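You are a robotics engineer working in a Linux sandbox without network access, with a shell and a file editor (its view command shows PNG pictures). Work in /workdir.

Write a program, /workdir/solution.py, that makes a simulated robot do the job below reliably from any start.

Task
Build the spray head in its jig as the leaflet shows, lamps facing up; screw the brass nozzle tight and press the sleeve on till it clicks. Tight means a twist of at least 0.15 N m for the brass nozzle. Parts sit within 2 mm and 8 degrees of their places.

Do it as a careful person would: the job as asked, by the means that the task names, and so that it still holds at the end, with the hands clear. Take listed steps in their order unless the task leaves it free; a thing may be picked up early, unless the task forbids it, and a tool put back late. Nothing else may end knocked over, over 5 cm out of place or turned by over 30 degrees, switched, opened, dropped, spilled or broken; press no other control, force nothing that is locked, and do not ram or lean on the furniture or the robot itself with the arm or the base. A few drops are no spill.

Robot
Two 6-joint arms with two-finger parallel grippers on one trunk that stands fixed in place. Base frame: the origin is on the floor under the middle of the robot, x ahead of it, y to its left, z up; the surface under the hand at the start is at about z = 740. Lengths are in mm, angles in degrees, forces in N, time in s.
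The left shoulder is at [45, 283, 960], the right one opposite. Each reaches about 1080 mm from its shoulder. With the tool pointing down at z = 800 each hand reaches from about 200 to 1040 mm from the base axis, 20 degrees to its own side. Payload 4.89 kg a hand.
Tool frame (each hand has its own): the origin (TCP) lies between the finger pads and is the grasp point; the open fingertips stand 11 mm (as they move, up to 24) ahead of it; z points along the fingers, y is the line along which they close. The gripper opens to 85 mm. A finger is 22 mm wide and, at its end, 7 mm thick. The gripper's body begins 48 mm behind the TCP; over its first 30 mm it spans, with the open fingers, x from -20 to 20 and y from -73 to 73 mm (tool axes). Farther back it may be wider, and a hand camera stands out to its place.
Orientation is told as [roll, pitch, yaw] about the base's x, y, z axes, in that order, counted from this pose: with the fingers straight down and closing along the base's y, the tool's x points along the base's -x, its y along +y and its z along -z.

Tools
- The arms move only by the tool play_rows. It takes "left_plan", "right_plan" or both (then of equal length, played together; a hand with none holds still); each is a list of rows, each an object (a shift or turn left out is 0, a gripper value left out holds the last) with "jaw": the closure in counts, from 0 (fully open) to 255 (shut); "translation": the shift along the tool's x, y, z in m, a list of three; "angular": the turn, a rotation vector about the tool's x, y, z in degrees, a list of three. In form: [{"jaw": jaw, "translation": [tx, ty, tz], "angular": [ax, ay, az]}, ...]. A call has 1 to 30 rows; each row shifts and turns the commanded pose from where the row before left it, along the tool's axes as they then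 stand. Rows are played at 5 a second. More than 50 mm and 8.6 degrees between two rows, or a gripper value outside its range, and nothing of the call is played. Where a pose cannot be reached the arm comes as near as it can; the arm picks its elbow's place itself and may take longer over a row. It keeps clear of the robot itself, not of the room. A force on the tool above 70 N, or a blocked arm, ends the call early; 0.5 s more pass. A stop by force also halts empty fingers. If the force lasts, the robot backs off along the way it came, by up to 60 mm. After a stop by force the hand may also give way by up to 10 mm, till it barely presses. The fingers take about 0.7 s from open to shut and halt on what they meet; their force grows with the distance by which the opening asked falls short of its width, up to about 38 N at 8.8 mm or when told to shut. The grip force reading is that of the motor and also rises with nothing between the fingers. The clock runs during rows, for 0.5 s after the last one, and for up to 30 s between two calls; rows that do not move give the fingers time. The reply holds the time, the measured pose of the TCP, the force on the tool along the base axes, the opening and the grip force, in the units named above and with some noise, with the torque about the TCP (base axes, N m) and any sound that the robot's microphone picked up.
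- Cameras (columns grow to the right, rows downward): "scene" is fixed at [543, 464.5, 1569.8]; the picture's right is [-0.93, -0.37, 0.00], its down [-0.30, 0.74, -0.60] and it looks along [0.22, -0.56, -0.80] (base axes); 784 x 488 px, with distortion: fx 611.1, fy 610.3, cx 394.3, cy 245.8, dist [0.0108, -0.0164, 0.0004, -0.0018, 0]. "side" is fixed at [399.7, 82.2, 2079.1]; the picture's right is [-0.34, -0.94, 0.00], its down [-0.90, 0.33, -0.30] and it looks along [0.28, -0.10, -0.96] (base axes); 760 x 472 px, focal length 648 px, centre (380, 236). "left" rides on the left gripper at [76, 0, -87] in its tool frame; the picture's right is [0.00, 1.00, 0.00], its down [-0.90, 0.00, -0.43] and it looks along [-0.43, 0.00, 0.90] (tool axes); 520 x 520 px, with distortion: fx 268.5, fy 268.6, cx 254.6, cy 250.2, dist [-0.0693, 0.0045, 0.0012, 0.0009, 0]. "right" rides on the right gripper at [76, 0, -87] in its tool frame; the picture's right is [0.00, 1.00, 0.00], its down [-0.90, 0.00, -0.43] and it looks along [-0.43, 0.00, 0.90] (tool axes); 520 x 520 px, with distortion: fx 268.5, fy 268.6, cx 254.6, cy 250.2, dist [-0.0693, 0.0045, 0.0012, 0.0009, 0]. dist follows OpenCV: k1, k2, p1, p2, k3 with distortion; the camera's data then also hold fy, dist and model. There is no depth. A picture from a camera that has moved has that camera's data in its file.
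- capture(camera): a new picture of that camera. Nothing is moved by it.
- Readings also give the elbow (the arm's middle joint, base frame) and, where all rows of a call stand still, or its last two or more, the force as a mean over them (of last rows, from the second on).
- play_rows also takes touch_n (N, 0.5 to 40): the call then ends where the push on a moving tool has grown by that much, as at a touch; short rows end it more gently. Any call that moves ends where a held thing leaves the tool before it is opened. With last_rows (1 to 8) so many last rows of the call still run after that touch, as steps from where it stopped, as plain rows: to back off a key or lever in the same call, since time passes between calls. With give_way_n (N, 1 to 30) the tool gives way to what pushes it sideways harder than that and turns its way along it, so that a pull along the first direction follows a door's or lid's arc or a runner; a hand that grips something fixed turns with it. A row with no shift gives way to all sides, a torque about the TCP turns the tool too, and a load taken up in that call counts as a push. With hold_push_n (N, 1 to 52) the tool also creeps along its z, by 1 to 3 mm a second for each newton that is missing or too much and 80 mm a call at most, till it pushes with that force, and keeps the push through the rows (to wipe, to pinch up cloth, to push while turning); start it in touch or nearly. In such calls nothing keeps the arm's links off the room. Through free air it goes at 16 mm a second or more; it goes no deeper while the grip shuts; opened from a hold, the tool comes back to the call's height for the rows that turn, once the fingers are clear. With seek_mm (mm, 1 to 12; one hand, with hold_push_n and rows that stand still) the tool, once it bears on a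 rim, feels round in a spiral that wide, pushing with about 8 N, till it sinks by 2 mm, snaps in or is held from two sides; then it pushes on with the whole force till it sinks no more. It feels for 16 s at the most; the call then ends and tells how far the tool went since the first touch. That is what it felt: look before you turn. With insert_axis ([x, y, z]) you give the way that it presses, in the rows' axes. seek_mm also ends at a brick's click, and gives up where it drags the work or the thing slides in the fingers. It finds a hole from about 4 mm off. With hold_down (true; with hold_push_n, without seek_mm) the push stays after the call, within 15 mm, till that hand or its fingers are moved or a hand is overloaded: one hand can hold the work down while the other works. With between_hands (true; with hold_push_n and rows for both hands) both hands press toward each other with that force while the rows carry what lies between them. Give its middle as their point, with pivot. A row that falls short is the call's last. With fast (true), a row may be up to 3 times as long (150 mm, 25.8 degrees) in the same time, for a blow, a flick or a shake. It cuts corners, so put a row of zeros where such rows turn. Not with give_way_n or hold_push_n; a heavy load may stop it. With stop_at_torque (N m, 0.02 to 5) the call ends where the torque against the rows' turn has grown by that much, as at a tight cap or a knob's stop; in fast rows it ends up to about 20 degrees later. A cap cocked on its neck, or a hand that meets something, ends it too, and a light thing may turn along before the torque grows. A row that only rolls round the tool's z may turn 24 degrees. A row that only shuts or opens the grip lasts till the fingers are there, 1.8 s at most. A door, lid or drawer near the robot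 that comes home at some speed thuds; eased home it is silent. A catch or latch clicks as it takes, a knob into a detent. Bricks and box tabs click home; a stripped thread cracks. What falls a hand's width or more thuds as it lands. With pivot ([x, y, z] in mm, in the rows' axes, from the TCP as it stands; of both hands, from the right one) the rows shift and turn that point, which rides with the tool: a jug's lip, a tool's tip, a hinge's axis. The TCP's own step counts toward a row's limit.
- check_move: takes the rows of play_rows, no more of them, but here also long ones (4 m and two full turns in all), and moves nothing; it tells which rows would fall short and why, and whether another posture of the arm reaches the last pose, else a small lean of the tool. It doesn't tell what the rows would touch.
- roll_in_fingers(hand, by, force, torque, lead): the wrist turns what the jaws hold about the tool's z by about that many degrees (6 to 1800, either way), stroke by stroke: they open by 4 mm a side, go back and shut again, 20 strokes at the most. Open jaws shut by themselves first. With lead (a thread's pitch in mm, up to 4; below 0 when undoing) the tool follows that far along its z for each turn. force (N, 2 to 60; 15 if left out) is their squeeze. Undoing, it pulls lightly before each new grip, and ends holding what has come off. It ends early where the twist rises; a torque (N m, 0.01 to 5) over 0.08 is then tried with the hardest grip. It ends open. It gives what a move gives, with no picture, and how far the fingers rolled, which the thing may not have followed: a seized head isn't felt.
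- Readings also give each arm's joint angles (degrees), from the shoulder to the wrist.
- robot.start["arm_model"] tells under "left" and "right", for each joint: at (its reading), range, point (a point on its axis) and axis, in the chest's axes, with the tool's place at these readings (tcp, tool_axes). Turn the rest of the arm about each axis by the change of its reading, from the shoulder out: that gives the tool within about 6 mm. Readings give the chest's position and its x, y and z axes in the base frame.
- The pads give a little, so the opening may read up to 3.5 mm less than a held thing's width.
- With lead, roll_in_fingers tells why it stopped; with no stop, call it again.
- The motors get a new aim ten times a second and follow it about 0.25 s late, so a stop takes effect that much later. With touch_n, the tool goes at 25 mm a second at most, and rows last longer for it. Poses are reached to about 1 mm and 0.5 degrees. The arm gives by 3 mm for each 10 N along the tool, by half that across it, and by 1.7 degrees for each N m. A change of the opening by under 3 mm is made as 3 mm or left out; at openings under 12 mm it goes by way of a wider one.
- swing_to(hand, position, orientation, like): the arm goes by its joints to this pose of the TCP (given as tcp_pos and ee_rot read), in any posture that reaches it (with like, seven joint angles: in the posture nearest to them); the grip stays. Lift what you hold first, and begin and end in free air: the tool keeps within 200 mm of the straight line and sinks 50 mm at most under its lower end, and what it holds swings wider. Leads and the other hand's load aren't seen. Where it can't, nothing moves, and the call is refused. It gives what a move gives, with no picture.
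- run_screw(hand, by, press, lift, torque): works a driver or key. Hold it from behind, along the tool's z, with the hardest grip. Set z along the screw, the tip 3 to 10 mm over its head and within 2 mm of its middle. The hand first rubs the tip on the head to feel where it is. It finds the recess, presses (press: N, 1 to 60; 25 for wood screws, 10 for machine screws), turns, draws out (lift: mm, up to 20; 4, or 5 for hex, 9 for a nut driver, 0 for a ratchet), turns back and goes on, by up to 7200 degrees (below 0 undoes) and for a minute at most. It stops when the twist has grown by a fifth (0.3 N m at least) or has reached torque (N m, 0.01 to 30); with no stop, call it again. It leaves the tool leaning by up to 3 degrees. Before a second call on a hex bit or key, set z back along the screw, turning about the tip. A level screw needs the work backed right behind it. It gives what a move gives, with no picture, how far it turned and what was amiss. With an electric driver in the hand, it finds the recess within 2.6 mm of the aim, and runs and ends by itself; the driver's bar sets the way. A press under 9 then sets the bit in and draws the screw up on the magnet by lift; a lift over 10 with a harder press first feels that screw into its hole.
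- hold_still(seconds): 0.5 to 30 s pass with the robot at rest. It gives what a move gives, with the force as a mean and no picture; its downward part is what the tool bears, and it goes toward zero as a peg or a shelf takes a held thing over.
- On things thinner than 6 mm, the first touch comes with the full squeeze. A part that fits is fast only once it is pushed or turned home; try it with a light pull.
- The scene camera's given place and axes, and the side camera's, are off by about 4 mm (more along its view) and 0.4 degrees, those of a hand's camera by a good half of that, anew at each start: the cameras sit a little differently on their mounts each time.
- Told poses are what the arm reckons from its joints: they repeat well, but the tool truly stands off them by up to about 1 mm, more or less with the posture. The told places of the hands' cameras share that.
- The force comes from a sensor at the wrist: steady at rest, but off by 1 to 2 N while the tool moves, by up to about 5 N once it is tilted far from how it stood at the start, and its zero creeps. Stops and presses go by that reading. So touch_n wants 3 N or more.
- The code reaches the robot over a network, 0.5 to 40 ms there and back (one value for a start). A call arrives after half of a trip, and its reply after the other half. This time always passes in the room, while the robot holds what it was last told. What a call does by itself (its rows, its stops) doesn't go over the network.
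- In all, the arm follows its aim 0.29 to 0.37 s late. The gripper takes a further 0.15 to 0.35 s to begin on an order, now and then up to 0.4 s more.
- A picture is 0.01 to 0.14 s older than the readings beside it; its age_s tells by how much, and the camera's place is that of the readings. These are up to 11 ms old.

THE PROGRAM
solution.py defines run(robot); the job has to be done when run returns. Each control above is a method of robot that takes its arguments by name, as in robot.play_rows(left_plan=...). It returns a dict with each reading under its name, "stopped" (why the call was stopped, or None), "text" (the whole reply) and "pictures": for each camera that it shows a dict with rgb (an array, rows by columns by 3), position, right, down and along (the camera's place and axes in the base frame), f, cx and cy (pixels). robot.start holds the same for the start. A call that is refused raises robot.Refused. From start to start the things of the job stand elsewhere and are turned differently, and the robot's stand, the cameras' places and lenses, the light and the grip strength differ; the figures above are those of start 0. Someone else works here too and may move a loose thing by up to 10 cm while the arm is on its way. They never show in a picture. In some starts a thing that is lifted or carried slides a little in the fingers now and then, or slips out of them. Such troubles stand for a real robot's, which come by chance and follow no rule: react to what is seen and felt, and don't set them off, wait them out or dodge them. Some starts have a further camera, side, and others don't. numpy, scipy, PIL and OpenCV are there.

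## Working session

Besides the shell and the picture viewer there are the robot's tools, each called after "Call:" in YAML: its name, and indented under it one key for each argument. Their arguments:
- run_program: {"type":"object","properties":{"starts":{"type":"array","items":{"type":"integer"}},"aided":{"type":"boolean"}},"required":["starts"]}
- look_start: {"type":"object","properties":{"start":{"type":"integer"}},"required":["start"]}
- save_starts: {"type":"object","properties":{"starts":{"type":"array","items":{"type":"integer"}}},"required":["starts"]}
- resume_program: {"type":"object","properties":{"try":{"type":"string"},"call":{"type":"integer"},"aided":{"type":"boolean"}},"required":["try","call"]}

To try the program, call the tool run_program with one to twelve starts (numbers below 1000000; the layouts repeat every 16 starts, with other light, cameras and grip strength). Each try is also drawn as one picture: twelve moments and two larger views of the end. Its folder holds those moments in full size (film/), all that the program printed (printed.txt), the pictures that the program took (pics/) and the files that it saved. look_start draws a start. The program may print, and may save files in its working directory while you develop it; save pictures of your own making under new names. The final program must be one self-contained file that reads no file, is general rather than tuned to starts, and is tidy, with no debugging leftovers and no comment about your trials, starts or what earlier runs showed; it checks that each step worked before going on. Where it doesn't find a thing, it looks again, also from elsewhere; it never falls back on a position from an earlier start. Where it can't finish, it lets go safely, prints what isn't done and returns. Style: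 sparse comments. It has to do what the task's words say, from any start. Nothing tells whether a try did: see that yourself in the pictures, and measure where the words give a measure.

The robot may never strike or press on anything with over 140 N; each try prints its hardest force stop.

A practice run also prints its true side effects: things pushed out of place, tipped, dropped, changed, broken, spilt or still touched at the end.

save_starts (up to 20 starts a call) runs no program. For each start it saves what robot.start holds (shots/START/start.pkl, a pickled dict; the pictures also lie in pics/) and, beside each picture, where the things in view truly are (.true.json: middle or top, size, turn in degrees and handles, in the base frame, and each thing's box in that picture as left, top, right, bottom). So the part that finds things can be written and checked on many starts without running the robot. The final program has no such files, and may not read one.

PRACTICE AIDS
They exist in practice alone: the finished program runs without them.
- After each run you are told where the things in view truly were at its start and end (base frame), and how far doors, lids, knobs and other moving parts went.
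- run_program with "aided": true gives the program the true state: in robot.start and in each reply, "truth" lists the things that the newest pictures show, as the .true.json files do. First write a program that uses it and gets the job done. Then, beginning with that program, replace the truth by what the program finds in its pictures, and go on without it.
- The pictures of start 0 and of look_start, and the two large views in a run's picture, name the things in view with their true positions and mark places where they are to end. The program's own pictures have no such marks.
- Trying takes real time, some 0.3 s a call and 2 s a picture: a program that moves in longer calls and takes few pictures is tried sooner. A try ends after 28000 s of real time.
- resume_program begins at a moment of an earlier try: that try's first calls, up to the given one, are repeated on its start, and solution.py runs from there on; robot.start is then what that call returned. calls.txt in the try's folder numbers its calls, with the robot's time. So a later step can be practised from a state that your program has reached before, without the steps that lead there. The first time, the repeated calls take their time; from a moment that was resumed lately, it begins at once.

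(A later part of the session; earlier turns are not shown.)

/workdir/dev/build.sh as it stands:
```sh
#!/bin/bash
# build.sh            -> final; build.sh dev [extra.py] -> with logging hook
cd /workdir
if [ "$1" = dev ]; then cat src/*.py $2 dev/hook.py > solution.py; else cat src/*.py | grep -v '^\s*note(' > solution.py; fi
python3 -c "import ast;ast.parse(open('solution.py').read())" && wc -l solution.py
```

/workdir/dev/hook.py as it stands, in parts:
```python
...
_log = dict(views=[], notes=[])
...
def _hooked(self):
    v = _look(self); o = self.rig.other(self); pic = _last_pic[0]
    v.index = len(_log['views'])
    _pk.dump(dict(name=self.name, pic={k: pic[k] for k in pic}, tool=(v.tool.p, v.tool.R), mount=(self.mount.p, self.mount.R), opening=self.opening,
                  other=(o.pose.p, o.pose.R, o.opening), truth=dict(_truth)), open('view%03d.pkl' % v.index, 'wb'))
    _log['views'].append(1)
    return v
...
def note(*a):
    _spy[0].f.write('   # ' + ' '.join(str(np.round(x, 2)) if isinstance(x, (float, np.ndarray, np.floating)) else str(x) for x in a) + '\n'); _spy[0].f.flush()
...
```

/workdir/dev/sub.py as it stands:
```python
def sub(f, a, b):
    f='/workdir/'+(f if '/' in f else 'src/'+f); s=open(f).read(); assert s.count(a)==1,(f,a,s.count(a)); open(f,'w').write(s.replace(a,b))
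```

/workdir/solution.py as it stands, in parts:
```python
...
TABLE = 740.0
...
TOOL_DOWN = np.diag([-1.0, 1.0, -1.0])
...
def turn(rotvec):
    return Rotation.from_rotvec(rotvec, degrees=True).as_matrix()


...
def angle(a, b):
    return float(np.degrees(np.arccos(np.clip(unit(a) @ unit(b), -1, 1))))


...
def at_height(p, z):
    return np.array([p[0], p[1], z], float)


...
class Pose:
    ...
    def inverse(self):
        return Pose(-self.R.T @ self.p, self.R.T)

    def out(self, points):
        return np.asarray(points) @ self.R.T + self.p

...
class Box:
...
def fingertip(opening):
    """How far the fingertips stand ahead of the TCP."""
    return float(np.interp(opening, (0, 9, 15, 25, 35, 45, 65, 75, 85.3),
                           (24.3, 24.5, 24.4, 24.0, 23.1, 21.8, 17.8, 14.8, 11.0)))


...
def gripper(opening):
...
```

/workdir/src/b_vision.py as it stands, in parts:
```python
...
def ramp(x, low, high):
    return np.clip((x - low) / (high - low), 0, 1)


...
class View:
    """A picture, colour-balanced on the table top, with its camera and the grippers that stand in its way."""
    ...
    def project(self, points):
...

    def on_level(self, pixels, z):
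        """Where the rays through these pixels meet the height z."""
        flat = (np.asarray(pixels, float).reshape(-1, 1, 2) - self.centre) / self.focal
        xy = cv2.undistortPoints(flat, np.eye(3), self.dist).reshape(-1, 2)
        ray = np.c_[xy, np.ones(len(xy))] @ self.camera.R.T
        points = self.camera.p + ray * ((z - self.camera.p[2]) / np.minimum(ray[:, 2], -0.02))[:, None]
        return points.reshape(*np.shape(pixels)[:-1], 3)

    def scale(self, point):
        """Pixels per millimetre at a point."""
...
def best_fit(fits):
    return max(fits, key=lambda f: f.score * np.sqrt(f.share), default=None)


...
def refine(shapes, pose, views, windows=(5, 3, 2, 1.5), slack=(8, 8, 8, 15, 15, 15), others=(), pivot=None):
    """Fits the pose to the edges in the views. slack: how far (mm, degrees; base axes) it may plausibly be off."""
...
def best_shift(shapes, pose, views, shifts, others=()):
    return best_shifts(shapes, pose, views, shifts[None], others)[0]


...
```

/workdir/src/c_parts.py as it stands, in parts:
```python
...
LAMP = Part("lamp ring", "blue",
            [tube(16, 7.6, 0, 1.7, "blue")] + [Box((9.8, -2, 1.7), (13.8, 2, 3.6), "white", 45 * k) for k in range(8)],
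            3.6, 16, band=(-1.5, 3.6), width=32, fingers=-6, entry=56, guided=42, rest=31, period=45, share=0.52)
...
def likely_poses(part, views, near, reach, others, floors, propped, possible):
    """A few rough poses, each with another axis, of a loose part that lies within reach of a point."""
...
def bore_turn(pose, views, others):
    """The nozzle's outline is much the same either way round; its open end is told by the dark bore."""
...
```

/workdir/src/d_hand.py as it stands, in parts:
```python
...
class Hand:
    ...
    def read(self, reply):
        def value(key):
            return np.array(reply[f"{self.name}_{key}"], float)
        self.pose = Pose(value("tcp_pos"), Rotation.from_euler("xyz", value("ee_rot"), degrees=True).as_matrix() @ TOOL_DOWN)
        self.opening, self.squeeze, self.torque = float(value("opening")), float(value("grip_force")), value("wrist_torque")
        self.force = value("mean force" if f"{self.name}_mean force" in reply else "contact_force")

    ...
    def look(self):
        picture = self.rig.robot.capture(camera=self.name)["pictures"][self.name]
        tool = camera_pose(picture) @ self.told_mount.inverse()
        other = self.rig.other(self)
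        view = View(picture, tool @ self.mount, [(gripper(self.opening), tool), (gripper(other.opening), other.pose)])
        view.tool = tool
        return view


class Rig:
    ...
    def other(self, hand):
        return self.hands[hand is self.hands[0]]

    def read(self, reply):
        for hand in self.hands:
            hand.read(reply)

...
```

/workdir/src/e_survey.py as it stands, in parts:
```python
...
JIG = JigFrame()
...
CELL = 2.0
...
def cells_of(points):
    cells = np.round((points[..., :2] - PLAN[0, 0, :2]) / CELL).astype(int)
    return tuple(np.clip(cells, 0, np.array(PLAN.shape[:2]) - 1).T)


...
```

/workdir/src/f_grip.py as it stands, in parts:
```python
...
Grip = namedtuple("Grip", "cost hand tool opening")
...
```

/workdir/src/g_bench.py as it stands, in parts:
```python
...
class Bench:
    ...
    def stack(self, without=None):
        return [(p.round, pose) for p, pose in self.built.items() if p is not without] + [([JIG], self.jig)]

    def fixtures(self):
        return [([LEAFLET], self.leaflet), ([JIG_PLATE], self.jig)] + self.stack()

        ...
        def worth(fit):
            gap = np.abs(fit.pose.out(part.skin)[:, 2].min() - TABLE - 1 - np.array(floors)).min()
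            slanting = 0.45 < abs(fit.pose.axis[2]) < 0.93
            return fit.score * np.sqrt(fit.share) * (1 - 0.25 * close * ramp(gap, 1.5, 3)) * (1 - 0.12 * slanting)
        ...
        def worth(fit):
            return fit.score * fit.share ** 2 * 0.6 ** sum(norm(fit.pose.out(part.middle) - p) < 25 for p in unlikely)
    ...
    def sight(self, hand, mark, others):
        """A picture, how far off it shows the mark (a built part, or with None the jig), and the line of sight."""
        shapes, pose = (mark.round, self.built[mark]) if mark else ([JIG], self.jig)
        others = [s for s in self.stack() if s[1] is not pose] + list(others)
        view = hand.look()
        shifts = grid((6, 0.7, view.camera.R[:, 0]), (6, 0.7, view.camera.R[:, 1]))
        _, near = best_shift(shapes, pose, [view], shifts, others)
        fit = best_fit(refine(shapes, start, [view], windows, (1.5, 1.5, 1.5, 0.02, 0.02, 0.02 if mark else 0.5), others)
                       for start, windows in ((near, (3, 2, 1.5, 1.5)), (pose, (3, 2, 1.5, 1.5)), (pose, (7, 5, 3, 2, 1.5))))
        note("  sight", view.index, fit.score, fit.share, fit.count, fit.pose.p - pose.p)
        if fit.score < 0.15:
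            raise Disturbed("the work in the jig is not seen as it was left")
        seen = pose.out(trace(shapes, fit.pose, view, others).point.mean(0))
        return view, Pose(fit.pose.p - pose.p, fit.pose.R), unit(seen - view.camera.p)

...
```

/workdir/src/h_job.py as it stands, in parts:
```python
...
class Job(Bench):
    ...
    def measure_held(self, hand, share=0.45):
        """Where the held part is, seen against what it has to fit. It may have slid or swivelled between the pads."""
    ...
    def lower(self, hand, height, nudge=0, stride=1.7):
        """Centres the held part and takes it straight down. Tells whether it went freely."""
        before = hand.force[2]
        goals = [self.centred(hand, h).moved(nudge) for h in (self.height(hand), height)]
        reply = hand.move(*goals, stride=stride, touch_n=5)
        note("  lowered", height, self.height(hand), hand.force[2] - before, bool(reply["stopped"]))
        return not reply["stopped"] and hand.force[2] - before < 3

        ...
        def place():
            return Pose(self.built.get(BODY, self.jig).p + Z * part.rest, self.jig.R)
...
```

```bash
cd /workdir; cat src/h_job.py
```

```text
# ---------------------------------------------------------------- the job

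Held = namedtuple("Held", "part pose")
NUDGES = [np.zeros(3)] * 2 + [0.5 * level(a) for a in (0, 120, 240)] + [0.9 * level(a) for a in (60, 180, 300)]


class Job(Bench):
    def __init__(self, robot):
        super().__init__(robot)
        self.tight = self.clicked = False
        self.unchecked, self.failed_grips, self.failed_spots = None, [], []

    # ------------------------------------------------------------ taking and laying down

    def top(self):
        """The height of what stands in the jig, over the pocket's floor."""
        return max([10] + [pose.p[2] + part.length - self.jig.p[2] for part, pose in self.built.items()])

    def over_jig(self, hand, held, height):
        """The tool's pose that holds a part upright over the jig, with the wrist towards its own arm."""
        centre = self.built.get(BODY, self.jig).p
        yaw = hand.facing(centre) - heading(held.pose.R.T @ Y) + 90
        if held.part.period:
            yaw += wrap(heading(self.jig.R[:, 0]) - yaw, held.part.period)
        return Pose(at_height(centre, self.jig.p[2] + height), turn(Z * yaw)) @ held.pose.inverse()

    def holding(self, part, tool):
        """How a loose part would sit in a hand; one that fits both ways up has its upper end towards the wrist."""
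        inside = tool.inverse() @ self.loose[part]
        if part.reversible and inside.axis[2] > 0:
            inside = inside @ Pose(2 * part.middle, turn(X * 180))
        return Held(part, inside)

    def best_grip(self, found):
        def cost(grip):
            return grip.cost + 12 * sum(norm(grip.tool.p - t.p) < 12 and norm(turn_of(grip.tool.R @ t.R.T)) < 22
                                        for t in self.failed_grips)
        return min((g._replace(cost=cost(g)) for g in found), key=lambda g: g.cost, default=None)

    def grip_to_fit(self, part, views):
        pose, points, found = self.loose[part], self.obstacles(part), []
        pitches = [(0, 0), (-12, 4), (-24, 8), (-36, 13)] if stands(pose) else [(-45, 0), (-52, 2), (-38, 2), (-58, 5)]
        for grip in grips(self.hands, part, pose, pitches, points, views):
            ends = [self.over_jig(grip.hand, self.holding(part, grip.tool), h) for h in (part.rest, self.top() + 30)]
            if all(grip.hand.reaches(end) for end in ends):
                askew = abs(wrap(heading(ends[0].R[:, 1]) - 90 - grip.hand.facing(self.jig.p)))
                found.append(grip._replace(cost=grip.cost + askew / 4))
        return self.best_grip(found)

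    def grip_to_move(self, part, views):
        pose = self.loose[part]
        if not stands(pose):
            pitches = [(s * (90 + k), abs(k) / 8) for s in (-1, 1) for k in (0, -15, 15, -30, 30, -45, 45)]
        elif pose.axis[2] > 0 or part.reversible:
            pitches = [(k, abs(k) / 8) for k in (0, -15, 15, -30, 30, 45)]
        else:
            pitches = [(-108, 0), (-118, 3), (180, 30)] if part is LAMP else [(-135, 0), (-127, 2), (180, 30)]
        return self.best_grip(grips(self.hands, part, pose, pitches, self.obstacles(part), views, to_insert=False))

    def take(self, part, grip):
        hand, pose, points = grip.hand, self.loose[part], self.obstacles()
        self.park(self.rig.other(hand))
        back = next((b for b in range(35, 100, 10) if self.room(hand, grip.tool @ Pose(-Z * b), points, grip.opening) > 6
                     and self.altitude(hand, grip.tool @ Pose(-Z * b), grip.opening) > 25), 60)
        self.failed_grips.append(grip.tool)
        self.travel(hand, grip.tool @ Pose(-Z * back), grip.opening)
        view = hand.look()
        _, near = best_shift(part.round, pose, [view], grid((5, 0.7, X), (5, 0.7, Y)), self.fixtures())
        fit = refine(part.round, near, [view], (3, 2, 1.5), (3, 3, 0.3, 1, 1, 2), self.fixtures(), part.middle)
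        shift = at_height(fit.pose.out(part.middle) - pose.out(part.middle), 0)
        note("pregrasp", hand.name, grip.cost, back, fit.score, fit.share, shift, _err(part, pose.moved(shift)))
        if fit.score < 0.13 or fit.share < 0.72 * part.share:
            raise Trouble(f"the {part.name} is no longer where it was")
        tool = grip.tool.moved(shift)
        self.loose[part] = pose.moved(shift)
        hand.move(tool @ Pose(-Z * back), tool, stride=5, touch_n=6)
        reached = tool.into(hand.pose.p)[2] > -3
        if reached:
            hand.wait(2, opening=0)
        note("gripped", hand.opening, hand.squeeze, tool.into(hand.pose.p)[2])
        if not reached or not -4.5 < hand.opening - part.width < 2.5:
            hand.wait(2, opening=grip.opening)
            hand.move(tool @ Pose(-Z * back), stride=15)
            raise Trouble(f"the fingers did not get hold of the {part.name}")
        inside = self.holding(part, hand.pose).pose
        hand.held = Held(part, inside.moved(-Y * inside.out(Z * np.mean(part.band))[1]))
        del self.loose[part]
        self.unchecked = None
        hand.move(hand.aim.moved(Z * 30), stride=10)
        self.failed_grips.pop()

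    def let_go(self, hand):
        part, hand.held = hand.held.part, None
        hand.wait(2, opening=part.width + 12)
        hand.move(hand.aim @ Pose(-Z * 55), stride=15)

    def set_down(self, hand):
        """Puts the held part on bare table: standing if the grip allows, else lying, or tipped so that it falls face up."""
        part, inside = hand.held
        rise = heading((TOOL_DOWN @ inside.axis)[::2])
        choices = [wrap(rise - goal) for goal in ((90, 22, 158) if part is LAMP else (90, 0, 180))]
        pitch = choices[0] if -46 < choices[0] < 55 else min(choices, key=abs)
        pitch = np.clip(pitch, -46 if part is LAMP or pitch == choices[0] else -33, 62)
        points = self.obstacles()
        spot = bare_spot(self.overview, np.vstack([points, *self.failed_spots]), np.array([560, 130 * hand.side, TABLE]))
        self.failed_spots.append(spot)
        ways = []
        for yaw in hand.facing(spot) + np.array([90, -90, 60, -60, 120, -120]):
            tool = Pose((0, 0, 0), tool_axes(yaw, pitch))
            skin, corners = (tool @ inside).out(part.skin), tool.out(hand_corners(round(part.width)))[..., 2].min(1)
            lowest = min(skin[:, 2].min(), corners.min() - 1.5, np.delete(corners, SLIM).min() - 8)
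            tool = tool.moved(spot - at_height(skin.mean(0), lowest))
            cost = grip_cost(hand, tool, part.width + 12, points)
            if cost is not None and hand.reaches(tool) and hand.reaches(tool.moved(Z * 80)):
                ways.append((cost + 0.5 * len(ways), tool))
        if not ways:
            raise Trouble(f"no place to put the {part.name} down")
        tool = min(ways, key=lambda w: w[0])[1]
        note("set down", part.name, rise, pitch, spot)
        self.park(self.rig.other(hand))
        self.travel(hand, tool.moved(Z * 25))
        hand.move(tool, stride=3, touch_n=4)
        self.loose[part] = hand.pose @ inside
        self.failed_spots.pop()
        self.let_go(hand)

    # ------------------------------------------------------------ fitting

    def guide(self, part):
        """The built part that this one goes on or into."""
        return {BODY: None, CORE: STRAINER}.get(part, BODY)

    def height(self, hand):
        return (hand.pose @ hand.held.pose).p[2] - self.jig.p[2]

    def measure_held(self, hand, share=0.45):
        """Where the held part is, seen against what it has to fit. It may have slid or swivelled between the pads."""
        part, tool = hand.held.part, hand.pose
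        guess = tool @ hand.held.pose
        views = self.both_views(hand, self.guide(part), [(part.shapes, guess)])
        pinch, stack = guess.out(Z * np.mean(part.band)), self.stack()
        shifts = grid((8, 1, tool.R[:, 0]), (2, 1, tool.R[:, 1]), (8, 1, tool.axis))
        tries = [best_shift(part.round, Pose(pinch, turn(tool.R[:, 1] * k)) @ guess.moved(-pinch), views, shifts, stack)
                 for k in (0, -8, 8, -16, 16, -26, 26)]
        starts = [guess] + [pose for _, pose in sorted(tries, key=lambda t: -t[0])[:2]]
        fit = best_fit(refine(part.round, pose, views, (4, 3, 2, 1.5, 1.5), (3, 3, 3, 4, 4, 4), stack, part.middle)
                       for pose in starts)
        fit = completed(part, fit, views, stack)
        note("  held", fit.score, fit.share, fit.count, "off", fit.pose.p - guess.p, turn_of(fit.pose.R @ guess.R.T), "rel", fit.pose.p - at_height(self.built.get(self.guide(part), self.jig).p, 752), fit.pose.axis[:2])
        if fit.score < 0.12 or fit.share < share or angle(fit.pose.axis, guess.axis) > 45:
            raise Trouble(f"the {part.name} is not clearly seen in the fingers")
        pose = fit.pose if part.period else Pose(fit.pose.p, swing(guess.axis, fit.pose.axis) @ guess.R)
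        hand.held = Held(part, tool.inverse() @ pose)
        return pose

    def centred(self, hand, height):
        """The tool's pose that holds its part straight over its place, at a height over the pocket's floor."""
        part, now = hand.held.part, hand.aim @ hand.held.pose
        R = swing(now.axis, Z) @ now.R
        if part.period:
            R = turn(Z * wrap(heading(self.jig.R[:, 0]) - heading(R[:, 0]), part.period)) @ R
        centre = self.built.get(self.guide(part), self.jig).p
        return Pose(at_height(centre, self.jig.p[2] + height), R) @ hand.held.pose.inverse()

    def lower(self, hand, height, nudge=0, stride=1.7):
        """Centres the held part and takes it straight down. Tells whether it went freely."""
        before = hand.force[2]
        goals = [self.centred(hand, h).moved(nudge) for h in (self.height(hand), height)]
        reply = hand.move(*goals, stride=stride, touch_n=5)
        note("  lowered", height, self.height(hand), hand.force[2] - before, bool(reply["stopped"]))
        return not reply["stopped"] and hand.force[2] - before < 3

    def insert(self, hand):
        part = hand.held.part
        for _ in range(2):
            self.park(self.rig.other(hand))
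            self.travel(hand, self.over_jig(hand, hand.held, self.top() + 17))
            self.watch(hand, part.entry)
            # Deep between slanting fingers, the small core cannot be placed well enough.
            self.measure_held(hand, 0.72 if part is CORE and angle(hand.aim.axis, -Z) > 30 else 0.45)
            if norm(turn_of(self.centred(hand, 0).R @ hand.aim.R.T)) < 12:
                break
        if part is NOZZLE:
            self.sight(hand, CORE, [(part.shapes, hand.pose @ hand.held.pose)])
        self.lower(hand, part.entry + 4, stride=4)
        for nudge in NUDGES:
            self.measure_held(hand)
            # The thin ring would swivel in the fingers before a catch is felt, so its start is checked by eye.
            if part is not LAMP or (self.lower(hand, part.entry - 2.2, nudge) and angle(self.measure_held(hand).axis, Z) < 5):
                self.lower(hand, part.rest - 1.5, nudge)
                if part is BODY and self.height(hand) > part.guided:
                    hand.wait(3, hold_push_n=8, seek_mm=2.5, insert_axis=(-Z @ hand.aim.R).tolist())
                if self.height(hand) < part.guided:
                    return
            note("  CAUGHT", part.name)
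            hand.move(hand.aim.moved(Z * 6), stride=3)
        raise Trouble(f"the {part.name} does not go in")

    def face_work(self, hand, height):
        self.park(self.rig.other(hand))
        self.look_from(hand, Pose(self.jig.p + Z * (max(self.top(), height) + 65), tool_axes(hand.facing(self.jig.p))))
        self.watch(hand, height)

    def on_work(self, hand, part):
        """Looks for a part in its place, else higher up and askew on the work. Gives its fit or None, and the views."""
        def place():
            return Pose(self.built.get(BODY, self.jig).p + Z * part.rest, self.jig.R)
        views = self.both_views(hand, None if part is BODY else BODY, [(part.shapes, place())])
        stack, span = self.stack(part), (max(self.top(), part.entry) - part.rest) / 2 + 2
        lowest = NOZZLE_HOME - part.rest if part is NOZZLE else 0
        searches = [([np.zeros(3)], grid((1, 1, X), (1, 1, Y), (4, 0.5, Z)) + Z * (lowest + 2.5), 1),
                    ([np.zeros(3)] + [level(a) * 20 for a in range(0, 360, 45)],
                     grid((4, 1, X), (4, 1, Y), (span, 1, Z)) + Z * (span + 3), 5)]
        for leans, shifts, slack in searches:
            tries = [best_shift(part.round, Pose(place().p, turn(lean) @ self.jig.R), views, shifts, stack) for lean in leans]
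            fit = best_fit(refine(part.round, pose, views, (3, 2, 1.5, 1.5), (1, 1, 1, slack, slack, 1), stack, part.middle)
                           for _, pose in sorted(tries, key=lambda t: -t[0])[:3])
            fit = completed(part, fit, views, stack)
            note("  on work", part.name, fit.score, fit.share, fit.count, fit.pose.p - self.jig.p, fit.pose.axis[:2], _truth.get(part.name, {}).get("foot_top_z"), _truth.get(part.name, {}).get("tilt"), _truth.get(part.name, {}).get("yaw"))
            if fit.score > 0.25 and fit.share > 0.62 and fit.count > 25:
                return fit, views
        return None, views

    def check(self, hand, part):
        """Counts a part as built if it is seen in its place. Gives the views if it is seen on the work at all."""
        fit, views = self.on_work(hand, part)
        if fit is None:
            self.loose.setdefault(part, part.placed(at_height(self.jig.p - X * 45, TABLE + 20), Z))
            return None
        rise, lean = fit.pose.p[2] - self.jig.p[2] - part.rest, angle(fit.pose.axis, Z)
        # A lamp ring that hangs just short is taken down by the lens ring, whose own height is checked.
        if (rise < 8 and lean < 20) if part is LAMP else (rise < 2.5 and lean < 8):
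            self.built[part] = Pose(at_height(fit.pose.p, self.jig.p[2] + part.rest), self.jig.R)
            self.loose.pop(part, None)
            self.unchecked = None
        else:
            self.loose[part] = fit.pose
        return views

    def fit(self, part):
        views = None
        if self.unchecked is part:
            hand = self.nearest(self.jig.p)
            self.face_work(hand, part.entry)
            views = self.check(hand, part)
            if part in self.built:
                return
        for moves in range(4):
            views = views or self.find(part)
            grip = self.grip_to_fit(part, views)
            note("grip", grip and grip.cost)
            if grip and grip.cost < 30 + 15 * moves:
                break
            other = self.grip_to_move(part, views)
            note("move grip", other and other.cost)
            if grip and (not other or other.cost > grip.cost - 10):
                break
            if not other or moves == 3:
                raise Trouble(f"the {part.name} cannot be gripped where it lies")
            self.take(part, other)
            self.set_down(other.hand)
            views = None
        self.take(part, grip)
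        self.insert(grip.hand)
        self.unchecked = part
        self.let_go(grip.hand)
        self.check(grip.hand, part)
        if part not in self.built:
            raise Trouble(f"the {part.name} is not seen in its place")

    # ------------------------------------------------------------ fastening

    def come_down_on(self, part, opening, height):
        """Brings a hand's fingertips, centred on a built part, down to a height on it or to a touch."""
        hand = self.nearest(self.jig.p)
        self.park(self.rig.other(hand))
        R = tool_axes(hand.facing(self.jig.p))

        def tips_at(h):
            return Pose(self.built[part].p + Z * (h + fingertip(opening)), R)
        self.travel(hand, tips_at(part.length + 25), opening)
        self.register(hand, part)
        hand.move(tips_at(part.length + 25), tips_at(height), stride=4, touch_n=5)
        return hand, hand.pose.p[2] - tips_at(0).p[2]

    def tighten(self):
        hand, tips = self.come_down_on(NOZZLE, 38, 18)
        stopped = False
        for _ in range(5 if tips < 22 else 0):
            reply = hand.call("roll_in_fingers", by=1500, force=15, torque=NOZZLE_TWIST, lead=NOZZLE_LEAD)
            stopped = "torque asked for" in (reply["stopped"] or "")
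            if stopped:
                break
        hand.move(hand.aim.moved(Z * 55), stride=15)
        self.face_work(hand, NOZZLE.entry)
        fit, _ = self.on_work(hand, NOZZLE)
        if not (stopped and fit and fit.pose.p[2] - self.jig.p[2] < NOZZLE_HOME + 2):
            raise Disturbed("the brass nozzle is not screwed down tight")
        self.built[NOZZLE] = Pose(self.built[BODY].p + Z * NOZZLE_HOME)
        self.tight = True

    def press(self):
        hand, tips = self.come_down_on(SLEEVE, 33, SLEEVE.length - 4)
        for push in (32, 42, 50) if abs(tips - SLEEVE.length) < 4 else ():
            self.clicked = bool(hand.wait(10, hold_push_n=push).get("heard"))
            if self.clicked:
                break
        # The arm has given under the push, so the first of the way up only takes the load off.
        hand.move(hand.aim.moved(Z * (4 + 0.3 * max(hand.force[2], 0))), stride=5)
        hand.wait(2, opening=50)
        hand.move(hand.aim.moved(Z * 45), stride=15)
        if not self.clicked:
            raise Disturbed("the head sleeve did not click")

    # ------------------------------------------------------------ keeping going

    def steps_left(self):
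        steps = []
        for part in PARTS:
            if part not in self.built:
                steps.append((f"fit the {part.name}", partial(self.fit, part)))
            if part is NOZZLE and not self.tight:
                steps.append(("screw the brass nozzle tight", self.tighten))
        return steps + [("press the head sleeve on", self.press)] * (not self.clicked)

    def free_hands(self):
        """Notes where a part has fallen, and lays down one that is still held."""
        for hand in self.hands:
            if hand.lost_its_part():
                part, inside = hand.held
                fell = (hand.pose @ inside).out(part.middle)
                self.loose[part], hand.held = part.placed(at_height(fell, TABLE + part.radius), X), None
                if norm((fell - self.jig.p)[:2]) < 25:
                    self.unchecked = part
                hand.move(hand.aim.moved(Z * 40), stride=15)
        for hand in self.hands:
            if hand.held:
                self.set_down(hand)

    def attempt(self, *actions):
        """Gives the weight of the setback that ended the actions, 0 if there was none."""
        try:
            for action in actions:
                action()
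            return 0
        except (Trouble, self.rig.robot.Refused) as trouble:
            print(f"Setback: {trouble}.")
            note("TROUBLE", trouble)
            if isinstance(trouble, Disturbed) and self.built:
                self.unchecked = self.built.popitem()[0]
                self.tight = self.tight and NOZZLE in self.built
            return 4 if isinstance(trouble, Missing) else 1

    def work(self):
        setbacks = Counter()
        while steps := self.steps_left():
            name, step = steps[0]
            if setbacks[name] >= 10:
                return
            look_afresh = [partial(self.survey, SURVEYS[0])] * (setbacks[name] % 3 == 2)
            setbacks[name] += self.attempt(self.free_hands, *look_afresh, step)

    def leave(self):
        if all(self.attempt(self.free_hands) for _ in range(3)):
            self.attempt(*(partial(self.let_go, hand) for hand in self.hands if hand.held))
        for hand in self.hands if self.jig else ():
            if self.attempt(partial(self.park, hand)):
                self.attempt(partial(hand.move, hand.aim.moved(Z * 100)))


def run(robot):
    job = Job(robot)
    job.work()
    job.leave()
    left = [name for name, _ in job.steps_left()]
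    print("Not done: " + "; ".join(left) + "." if left else "The spray head is built.")
```

```bash
cd /workdir; cat dev/sub.py; cat > /tmp/tidy.py <<'EOF'
exec(open('dev/sub.py').read())
sub('b_vision.py','''    def on_level(self, pixels, z):
        """Where the rays through these pixels meet the height z."""
        flat = (np.asarray(pixels, float).reshape(-1, 1, 2) - self.centre) / self.focal
        xy = cv2.undistortPoints(flat, np.eye(3), self.dist).reshape(-1, 2)
        ray = np.c_[xy, np.ones(len(xy))] @ self.camera.R.T
        points = self.camera.p + ray * ((z - self.camera.p[2]) / np.minimum(ray[:, 2], -0.02))[:, None]
        return points.reshape(*np.shape(pixels)[:-1], 3)

''','')
sub('d_hand.py','''        self.opening, self.squeeze, self.torque = float(value("opening")), float(value("grip_force")), value("wrist_torque")
''','''        self.opening = float(value("opening"))
''')
sub('d_hand.py','''        view = View(picture, tool @ self.mount, [(gripper(self.opening), tool), (gripper(other.opening), other.pose)])
        view.tool = tool
        return view
''','''        return View(picture, tool @ self.mount, [(gripper(self.opening), tool), (gripper(other.opening), other.pose)])
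''')
sub('h_job.py','note("gripped", hand.opening, hand.squeeze, ','note("gripped", hand.opening, ')
s=open('dev/hook.py').read()
s=s.replace("    v.index = len(_log['views'])\n","    v.index = len(_log['views']); v.tool = v.camera @ self.mount.inverse()\n")
open('dev/hook.py','w').write(s)
EOF
python3 /tmp/tidy.py; dev/build.sh; awk 'length>122{print FILENAME": "FNR": "length": "$0}' solution.py
```

```text
def sub(f, a, b):
    f='/workdir/'+(f if '/' in f else 'src/'+f); s=open(f).read(); assert s.count(a)==1,(f,a,s.count(a)); open(f,'w').write(s.replace(a,b))
1576 solution.py
solution.py: 246: 125:     "mint": lambda u, v, g: ramp(-u, 0.05, 0.13) * ramp(-v - 0.6 * u, -0.02, 0.05) * ramp(v, -0.24, -0.16) * ramp(g, 40, 60),
solution.py: 249: 133:     "white": lambda u, v, g: ramp(u - v, 0.40, 0.26) * ramp(np.abs(u + v), 0.20, 0.10) * ramp(u - v, -0.16, -0.08) * ramp(g, 55, 85),
solution.py: 405: 123:                 slope = np.stack([((view.project(points + 0.1 * e) - pixel) * t.normal).sum(1) * 10 for e in (X, Y, Z)], 1)
solution.py: 548: 131:     axes = [Z, -Z] + [turn(Z * yaw) @ turn(Y * -rise) @ X for rise in rises for yaw in range(0, 360, 30 if abs(rise) > 20 else 15)]
solution.py: 632: 125:         self.pose = Pose(value("tcp_pos"), Rotation.from_euler("xyz", value("ee_rot"), degrees=True).as_matrix() @ TOOL_DOWN)
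solution.py: 752: 132:             side += [((outer * u, outer, high), X, Y, Z), ((outer * u, outer, 0), X, Y, -Z), ((pocket * u, pocket, high), X, -Y, Z)]
solution.py: 768: 124: PLAN = np.stack(np.meshgrid(np.arange(260, 1240, CELL), np.arange(-620, 620, CELL), TABLE + 10, indexing="ij"), -1)[:, :, 0]
solution.py: 851: 129:         tries = [best_shift([JIG], Pose(at_height(spot, TABLE + 12), turn(Z * yaw)), some, shifts) for yaw in range(-40, 50, 10)]
solution.py: 884: 133: CAMERA_AND_WRIST = [Box((54, -25, -116), (100, 25, -68)), Box((30, -10, -135), (70, 10, -95)), Box((-48, -48, -300), (48, 48, -150))]
solution.py: 938: 125:     ends = [(x, s * (opening / 2 + y), fingertip(opening)) for x in (-12, -6, 0, 6, 12) for y in (-3, 3, 9) for s in (-1, 1)]
solution.py: 956: 126:     return tight + 25 * abs(tool.R[2, 1]) + abs(roll) / 40 + 0.1 * max(0, stretch - 760) + max(0, -hand.side * tool.p[1]) / 25
solution.py: 980: 134:                         ways.append(Grip(cost + extra + 25 * board + 24 / contact + (16 - play) * 0.4, hand, tool, part.width + play))
solution.py: 1106: 129:         starts = likely_poses(part, views, spot, reach, others, floors, close or by_jig and bool(self.not_there[part]), possible)
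solution.py: 1134: 131:             if fit and fit.score > 0.12 and fit.share > 0.75 * part.share and not self.barred[cells_of(fit.pose.out(part.middle))]:
solution.py: 1153: 131:             fit = refine(part.round, bore_turn(fit.pose, views, self.fixtures()), views, others=self.fixtures(), pivot=part.middle)
solution.py: 1188: 125:                        for start, windows in ((near, (3, 2, 1.5, 1.5)), (pose, (3, 2, 1.5, 1.5)), (pose, (7, 5, 3, 2, 1.5))))
solution.py: 1306: 124:         """Puts the held part on bare table: standing if the grip allows, else lying, or tipped so that it falls face up."""
solution.py: 1394: 126:             if part is not LAMP or (self.lower(hand, part.entry - 2.2, nudge) and angle(self.measure_held(hand).axis, Z) < 5):
solution.py: 1419: 126:             tries = [best_shift(part.round, Pose(place().p, turn(lean) @ self.jig.R), views, shifts, stack) for lean in leans]
solution.py: 1420: 124:             fit = best_fit(refine(part.round, pose, views, (3, 2, 1.5, 1.5), (1, 1, 1, slack, slack, 1), stack, part.middle)
```

```bash
cd /workdir; cp solution.py /tmp/before.py; cat > /tmp/tidy2.py <<'EOF'
exec(open('dev/sub.py').read())
sub('b_vision.py','''    "mint": lambda u, v, g: ramp(-u, 0.05, 0.13) * ramp(-v - 0.6 * u, -0.02, 0.05) * ramp(v, -0.24, -0.16) * ramp(g, 40, 60),
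''','''    "mint": lambda u, v, g: (ramp(-u, 0.05, 0.13) * ramp(-v - 0.6 * u, -0.02, 0.05)
                             * ramp(v, -0.24, -0.16) * ramp(g, 40, 60)),
''')
sub('b_vision.py','''    "white": lambda u, v, g: ramp(u - v, 0.40, 0.26) * ramp(np.abs(u + v), 0.20, 0.10) * ramp(u - v, -0.16, -0.08) * ramp(g, 55, 85),
''','''    "white": lambda u, v, g: (ramp(u - v, 0.40, 0.26) * ramp(np.abs(u + v), 0.20, 0.10)
                              * ramp(u - v, -0.16, -0.08) * ramp(g, 55, 85)),
''')
sub('b_vision.py','''                slope = np.stack([((view.project(points + 0.1 * e) - pixel) * t.normal).sum(1) * 10 for e in (X, Y, Z)], 1)
''','''                slope = np.stack([((view.project(points + 0.1 * e) - pixel) * t.normal).sum(1) * 10
                                  for e in (X, Y, Z)], 1)
''')
sub('c_parts.py','''    axes = [Z, -Z] + [turn(Z * yaw) @ turn(Y * -rise) @ X for rise in rises for yaw in range(0, 360, 30 if abs(rise) > 20 else 15)]
''','''    axes = [Z, -Z] + [turn(Z * yaw) @ turn(Y * -rise) @ X
                      for rise in rises for yaw in range(0, 360, 30 if abs(rise) > 20 else 15)]
''')
sub('d_hand.py','''        self.pose = Pose(value("tcp_pos"), Rotation.from_euler("xyz", value("ee_rot"), degrees=True).as_matrix() @ TOOL_DOWN)
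''','''        R = Rotation.from_euler("xyz", value("ee_rot"), degrees=True).as_matrix()
        self.pose = Pose(value("tcp_pos"), R @ TOOL_DOWN)
''')
sub('e_survey.py','''            side += [((outer * u, outer, high), X, Y, Z), ((outer * u, outer, 0), X, Y, -Z), ((pocket * u, pocket, high), X, -Y, Z)]
''','''            side += [((outer * u, outer, high), X, Y, Z), ((outer * u, outer, 0), X, Y, -Z),
                     ((pocket * u, pocket, high), X, -Y, Z)]
''')
sub('e_survey.py','''PLAN = np.stack(np.meshgrid(np.arange(260, 1240, CELL), np.arange(-620, 620, CELL), TABLE + 10, indexing="ij"), -1)[:, :, 0]
''','''PLAN = np.stack(np.meshgrid(np.arange(260, 1240, CELL), np.arange(-620, 620, CELL), TABLE + 10,
                            indexing="ij"), -1)[:, :, 0]
''')
sub('e_survey.py','''        tries = [best_shift([JIG], Pose(at_height(spot, TABLE + 12), turn(Z * yaw)), some, shifts) for yaw in range(-40, 50, 10)]
''','''        tries = [best_shift([JIG], Pose(at_height(spot, TABLE + 12), turn(Z * yaw)), some, shifts)
                 for yaw in range(-40, 50, 10)]
''')
sub('f_grip.py','''CAMERA_AND_WRIST = [Box((54, -25, -116), (100, 25, -68)), Box((30, -10, -135), (70, 10, -95)), Box((-48, -48, -300), (48, 48, -150))]
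''','''CAMERA_AND_WRIST = [Box((54, -25, -116), (100, 25, -68)), Box((30, -10, -135), (70, 10, -95)),
                    Box((-48, -48, -300), (48, 48, -150))]
''')
sub('f_grip.py','''    ends = [(x, s * (opening / 2 + y), fingertip(opening)) for x in (-12, -6, 0, 6, 12) for y in (-3, 3, 9) for s in (-1, 1)]
    ends = tool.out(ends)
''','''    ends = tool.out([(x, s * (opening / 2 + y), fingertip(opening))
                     for x in (-12, -6, 0, 6, 12) for y in (-3, 3, 9) for s in (-1, 1)])
''')
sub('f_grip.py','''    return tight + 25 * abs(tool.R[2, 1]) + abs(roll) / 40 + 0.1 * max(0, stretch - 760) + max(0, -hand.side * tool.p[1]) / 25
''','''    awkward = 25 * abs(tool.R[2, 1]) + abs(roll) / 40 + 0.1 * max(0, stretch - 760)
    return tight + awkward + max(0, -hand.side * tool.p[1]) / 25
''')
sub('f_grip.py','''                        ways.append(Grip(cost + extra + 25 * board + 24 / contact + (16 - play) * 0.4, hand, tool, part.width + play))
''','''                        extra += 25 * board + 24 / contact + (16 - play) * 0.4
                        ways.append(Grip(cost + extra, hand, tool, part.width + play))
''')
sub('g_bench.py','''        starts = likely_poses(part, views, spot, reach, others, floors, close or by_jig and bool(self.not_there[part]), possible)
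''','''        propped = close or (by_jig and bool(self.not_there[part]))
        starts = likely_poses(part, views, spot, reach, others, floors, propped, possible)
''')
sub('g_bench.py','''            if fit and fit.score > 0.12 and fit.share > 0.75 * part.share and not self.barred[cells_of(fit.pose.out(part.middle))]:
                fits.append(fit)
                if fit.share > part.share + 0.1 and worth(fit) > 0.55 * part.share ** 2:
                    break
''','''            clear = fit and fit.score > 0.12 and fit.share > 0.75 * part.share
            if clear and not self.barred[cells_of(fit.pose.out(part.middle))]:
                fits.append(fit)
                if fit.share > part.share + 0.1 and worth(fit) > 0.55 * part.share ** 2:
                    break
''')
sub('g_bench.py','''            fit = refine(part.round, bore_turn(fit.pose, views, self.fixtures()), views, others=self.fixtures(), pivot=part.middle)
''','''            pose = bore_turn(fit.pose, views, self.fixtures())
            fit = refine(part.round, pose, views, others=self.fixtures(), pivot=part.middle)
''')
sub('g_bench.py','''        fit = best_fit(refine(shapes, start, [view], windows, (1.5, 1.5, 1.5, 0.02, 0.02, 0.02 if mark else 0.5), others)
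                       for start, windows in ((near, (3, 2, 1.5, 1.5)), (pose, (3, 2, 1.5, 1.5)), (pose, (7, 5, 3, 2, 1.5))))
''','''        slack, narrow, wide = (1.5, 1.5, 1.5, 0.02, 0.02, 0.02 if mark else 0.5), (3, 2, 1.5, 1.5), (7, 5, 3, 2, 1.5)
        fit = best_fit(refine(shapes, start, [view], windows, slack, others)
                       for start, windows in ((near, narrow), (pose, narrow), (pose, wide)))
''')
sub('h_job.py','''        """Puts the held part on bare table: standing if the grip allows, else lying, or tipped so that it falls face up."""
''','''        """Puts the held part on bare table: standing if the grip allows, else lying, or tipped to fall face up."""
''')
sub('h_job.py','''            if part is not LAMP or (self.lower(hand, part.entry - 2.2, nudge) and angle(self.measure_held(hand).axis, Z) < 5):
''','''            if part is not LAMP or (self.lower(hand, part.entry - 2.2, nudge)
                                    and angle(self.measure_held(hand).axis, Z) < 5):
''')
sub('h_job.py','''            tries = [best_shift(part.round, Pose(place().p, turn(lean) @ self.jig.R), views, shifts, stack) for lean in leans]
            fit = best_fit(refine(part.round, pose, views, (3, 2, 1.5, 1.5), (1, 1, 1, slack, slack, 1), stack, part.middle)
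''','''            tries = [best_shift(part.round, Pose(place().p, turn(lean) @ self.jig.R), views, shifts, stack)
                     for lean in leans]
            slack = (1, 1, 1, tilt, tilt, 1)
            fit = best_fit(refine(part.round, pose, views, (3, 2, 1.5, 1.5), slack, stack, part.middle)
''')
sub('h_job.py','for leans, shifts, slack in searches:','for leans, shifts, tilt in searches:')
EOF
python3 /tmp/tidy2.py; dev/build.sh; awk 'length>122{print FILENAME": "FNR": "length": "$0}' solution.py; grep -n "note\|_truth\|_err\|\.index\|open(\|pickle" solution.py; python3 -m pyflakes solution.py 2>&1 | head; python3 -c "import solution"; md5sum solution.py; cp solution.py dev/final_v1.py
```

```text
1594 solution.py
python3.13: No module named pyflakes
49be2da72983fc7bf39d8af8dbac74b3  solution.py
```

Call:
run_program:
  starts: [56,57,58,59,60,61,62,63]
  aided: false

```text
start 56: the program ran to its end; ended at 472 s after 187 calls; force stops 0; side effects: none; picture: runs/022_start56/film.png
truly, at the start (base frame, mm): head body middle [733.0, 82.0, 768.0], turned 179.0 degrees; lamp ring middle [726.0, 235.0, 760.0], turned -106.0 degrees; lens ring middle [817.0, 289.0, 756.0], turned -106.0 degrees; strainer middle [963.0, -172.0, 752.0], turned -74.0 degrees; swirl core middle [775.0, -165.0, 757.0], turned -44.0 degrees; brass nozzle middle [705.0, -86.0, 751.0], turned -119.0 degrees; head sleeve middle [944.0, 44.0, 759.0], turned 13.0 degrees; kitting board middle [771.0, 261.0, 752.0], turned -106.0 degrees
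truly, at the end (base frame, mm): head body middle [833.0, 45.0, 780.0], turned -180.0 degrees; lamp ring middle [833.0, 45.0, 786.0], turned -135.0 degrees; lens ring middle [834.0, 45.0, 792.0], turned -120.0 degrees; strainer middle [834.0, 44.0, 805.0], turned -61.0 degrees; swirl core middle [834.0, 44.0, 821.0], turned -28.0 degrees; brass nozzle middle [833.0, 45.0, 818.0], turned -175.0 degrees; head sleeve middle [833.0, 45.0, 800.0], turned 167.0 degrees; kitting board middle [771.0, 261.0, 752.0], turned -106.0 degrees
The spray head is built.

start 57: the program ran to its end; ended at 500 s after 199 calls; force stops 0; side effects: none; picture: runs/022_start57/film.png
truly, at the start (base frame, mm): head body middle [650.0, 67.0, 768.0], turned -20.0 degrees; lamp ring middle [815.0, 116.0, 760.0], turned -76.0 degrees; lens ring middle [866.0, 209.0, 756.0], turned -76.0 degrees; strainer middle [711.0, 144.0, 752.0], turned 111.0 degrees; swirl core middle [581.0, -133.0, 749.0], turned -88.0 degrees; brass nozzle middle [893.0, -115.0, 751.0], turned 12.0 degrees; head sleeve middle [879.0, -22.0, 759.0], turned -44.0 degrees; kitting board middle [783.0, -180.0, 747.0], turned -90.0 degrees; kitting board middle [840.0, 162.0, 752.0], turned -76.0 degrees
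truly, at the end (base frame, mm): head body middle [783.0, -5.0, 780.0], turned 0.0 degrees; lamp ring middle [783.0, -5.0, 786.0], turned -90.0 degrees; lens ring middle [783.0, -5.0, 792.0], turned -97.0 degrees; brass nozzle middle [783.0, -5.0, 818.0], turned 169.0 degrees; head sleeve middle [783.0, -5.0, 800.0], turned -149.0 degrees; kitting board middle [783.0, -180.0, 747.0], turned -90.0 degrees
Setback: the swirl core is no longer where it was.
The spray head is built.

start 58: the program ran to its end; ended at 512 s after 204 calls; force stops 0; side effects: none; picture: runs/022_start58/film.png
truly, at the start (base frame, mm): head body middle [965.0, 156.0, 768.0], turned 137.0 degrees; lamp ring middle [679.0, 76.0, 760.0], turned -120.0 degrees; lens ring middle [780.0, 107.0, 756.0], turned -120.0 degrees; strainer middle [647.0, -221.0, 752.0], turned -143.0 degrees; swirl core middle [766.0, -185.0, 749.0], turned 13.0 degrees; brass nozzle middle [796.0, -298.0, 759.0], turned -58.0 degrees; head sleeve middle [637.0, -75.0, 759.0], turned 144.0 degrees; kitting board middle [782.0, -304.0, 747.0], turned -105.0 degrees; kitting board middle [729.0, 91.0, 752.0], turned -120.0 degrees; leaflet middle [1029.0, -123.0, 873.0], turned -82.0 degrees
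truly, at the end (base frame, mm): head body middle [783.0, -105.0, 780.0], turned 91.0 degrees; lamp ring middle [783.0, -105.0, 786.0], turned -135.0 degrees; lens ring middle [783.0, -105.0, 792.0], turned -139.0 degrees; strainer middle [783.0, -105.0, 805.0], turned -141.0 degrees; swirl core middle [783.0, -105.0, 821.0], turned -96.0 degrees; brass nozzle middle [783.0, -105.0, 818.0], turned 149.0 degrees; head sleeve middle [783.0, -105.0, 800.0], turned -166.0 degrees; kitting board middle [782.0, -304.0, 747.0], turned -105.0 degrees
Setback: a part slipped out of the fingers.
The spray head is built.

start 59: the program ran to its end; ended at 575 s after 233 calls; force stops 0; side effects: none; picture: runs/022_start59/film.png
truly, at the start (base frame, mm): head body middle [969.0, 186.0, 768.0], turned 115.0 degrees; lamp ring middle [762.0, 95.0, 760.0], turned -105.0 degrees; lens ring middle [851.0, 152.0, 756.0], turned -105.0 degrees; strainer middle [943.0, -82.0, 752.0], turned 98.0 degrees; swirl core middle [785.0, -300.0, 757.0], turned -64.0 degrees; brass nozzle middle [914.0, -125.0, 751.0], turned 67.0 degrees; head sleeve middle [675.0, -191.0, 759.0], turned -62.0 degrees
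truly, at the end (base frame, mm): head body middle [833.0, -55.0, 780.0], turned 90.0 degrees; lamp ring middle [834.0, -55.0, 786.0], turned -90.0 degrees; lens ring middle [833.0, -54.0, 792.0], turned -123.0 degrees; strainer middle [833.0, -54.0, 805.0], turned 99.0 degrees; swirl core middle [833.0, -55.0, 821.0], turned 54.0 degrees; brass nozzle middle [833.0, -55.0, 818.0], turned -85.0 degrees; head sleeve middle [833.0, -55.0, 800.0], turned -162.0 degrees
Setback: a part slipped out of the fingers.
Setback: a part slipped out of the fingers.
The spray head is built.

start 60: the program ran to its end; ended at 590 s after 223 calls; force stops 0; side effects: none; picture: runs/022_start60/film.png
truly, at the start (base frame, mm): head body middle [415.0, 47.0, 768.0], turned 143.0 degrees; lamp ring middle [655.0, 134.0, 760.0], turned -89.0 degrees; lens ring middle [725.0, 213.0, 756.0], turned -89.0 degrees; strainer middle [542.0, -58.0, 752.0], turned 159.0 degrees; swirl core middle [803.0, 24.0, 749.0], turned -172.0 degrees; brass nozzle middle [581.0, -123.0, 751.0], turned -178.0 degrees; head sleeve middle [647.0, -322.0, 759.0], turned -102.0 degrees; kitting board middle [683.0, -180.0, 747.0], turned -90.0 degrees; kitting board middle [690.0, 172.0, 752.0], turned -89.0 degrees; leaflet middle [928.0, -105.0, 873.0], turned -89.0 degrees; sleeves carton middle [973.0, -502.0, 845.0], turned -92.0 degrees; lenses carton middle [973.0, -508.0, 775.0], turned -90.0 degrees
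truly, at the end (base frame, mm): head body middle [683.0, -5.0, 780.0], turned -90.0 degrees; lamp ring middle [683.0, -5.0, 786.0], turned -91.0 degrees; lens ring middle [683.0, -5.0, 792.0], turned -96.0 degrees; strainer middle [683.0, -5.0, 805.0], turned 162.0 degrees; brass nozzle middle [683.0, -5.0, 818.0], turned -170.0 degrees; head sleeve middle [683.0, -5.0, 800.0], turned -161.0 degrees; kitting board middle [683.0, -180.0, 747.0], turned -90.0 degrees; kitting board middle [690.0, 172.0, 752.0], turned -89.0 degrees
Setback: a part slipped out of the fingers.
Setback: the left arm did not get to its place.
The spray head is built.

start 61: the program ran to its end; ended at 506 s after 205 calls; force stops 0; side effects: none; picture: runs/022_start61/film.png
truly, at the start (base frame, mm): head body middle [946.0, 189.0, 768.0], turned -72.0 degrees; lamp ring middle [797.0, 232.0, 760.0], turned -90.0 degrees; lens ring middle [869.0, 310.0, 756.0], turned -90.0 degrees; strainer middle [759.0, 79.0, 752.0], turned 57.0 degrees; swirl core middle [722.0, 215.0, 749.0], turned -102.0 degrees; brass nozzle middle [900.0, 41.0, 751.0], turned -50.0 degrees; head sleeve middle [683.0, 70.0, 759.0], turned -74.0 degrees; kitting board middle [833.0, 270.0, 752.0], turned -90.0 degrees; kitting board middle [833.0, -80.0, 747.0], turned -90.0 degrees
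truly, at the end (base frame, mm): head body middle [833.0, 94.0, 780.0], turned -90.0 degrees; lamp ring middle [834.0, 95.0, 786.0], turned -90.0 degrees; lens ring middle [834.0, 95.0, 792.0], turned -103.0 degrees; strainer middle [834.0, 95.0, 805.0], turned 64.0 degrees; swirl core middle [834.0, 95.0, 821.0], turned -109.0 degrees; brass nozzle middle [833.0, 94.0, 818.0], turned -152.0 degrees; head sleeve middle [833.0, 94.0, 800.0], turned -116.0 degrees
Setback: a part slipped out of the fingers.
The spray head is built.

start 62: the program ran to its end; ended at 474 s after 188 calls; force stops 0; side effects: none; picture: runs/022_start62/film.png
truly, at the start (base frame, mm): head body middle [811.0, 161.0, 768.0], turned 21.0 degrees; lamp ring middle [648.0, 66.0, 760.0], turned -89.0 degrees; lens ring middle [719.0, 145.0, 756.0], turned -89.0 degrees; strainer middle [684.0, 5.0, 752.0], turned -164.0 degrees; swirl core middle [697.0, -378.0, 749.0], turned 11.0 degrees; brass nozzle middle [887.0, -119.0, 751.0], turned -98.0 degrees; head sleeve middle [598.0, -147.0, 759.0], turned -161.0 degrees; kitting board middle [783.0, -230.0, 747.0], turned -90.0 degrees; kitting board middle [684.0, 105.0, 752.0], turned -89.0 degrees
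truly, at the end (base frame, mm): head body middle [783.0, -55.0, 780.0], turned 1.0 degrees; lamp ring middle [783.0, -55.0, 786.0], turned -89.0 degrees; lens ring middle [783.0, -55.0, 792.0], turned -97.0 degrees; strainer middle [783.0, -55.0, 805.0], turned -167.0 degrees; swirl core middle [784.0, -55.0, 821.0], turned 39.0 degrees; brass nozzle middle [783.0, -55.0, 818.0], turned 141.0 degrees; head sleeve middle [783.0, -55.0, 800.0], turned -163.0 degrees; kitting board middle [783.0, -230.0, 747.0], turned -90.0 degrees; kitting board middle [684.0, 105.0, 752.0], turned -89.0 degrees
The spray head is built.

start 63: the program ran to its end; ended at 500 s after 204 calls; force stops 0; side effects: none; picture: runs/022_start63/film.png
truly, at the start (base frame, mm): head body middle [764.0, 417.0, 768.0], turned 3.0 degrees; lamp ring middle [709.0, 235.0, 760.0], turned -91.0 degrees; lens ring middle [782.0, 312.0, 756.0], turned -91.0 degrees; strainer middle [635.0, 153.0, 752.0], turned 92.0 degrees; swirl core middle [591.0, 110.0, 749.0], turned 87.0 degrees; brass nozzle middle [682.0, -25.0, 755.0], turned 82.0 degrees; head sleeve middle [840.0, 29.0, 758.0], turned -141.0 degrees; kitting board middle [726.0, -114.0, 747.0], turned -82.0 degrees; kitting board middle [745.0, 272.0, 752.0], turned -91.0 degrees
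truly, at the end (base frame, mm): head body middle [733.0, 95.0, 780.0], turned 0.0 degrees; lamp ring middle [733.0, 95.0, 786.0], turned -136.0 degrees; lens ring middle [733.0, 95.0, 792.0], turned -91.0 degrees; brass nozzle middle [733.0, 95.0, 818.0], turned -152.0 degrees; head sleeve middle [733.0, 95.0, 800.0], turned 23.0 degrees; kitting board middle [745.0, 272.0, 752.0], turned -91.0 degrees
Setback: a part slipped out of the fingers.
The spray head is built.
```

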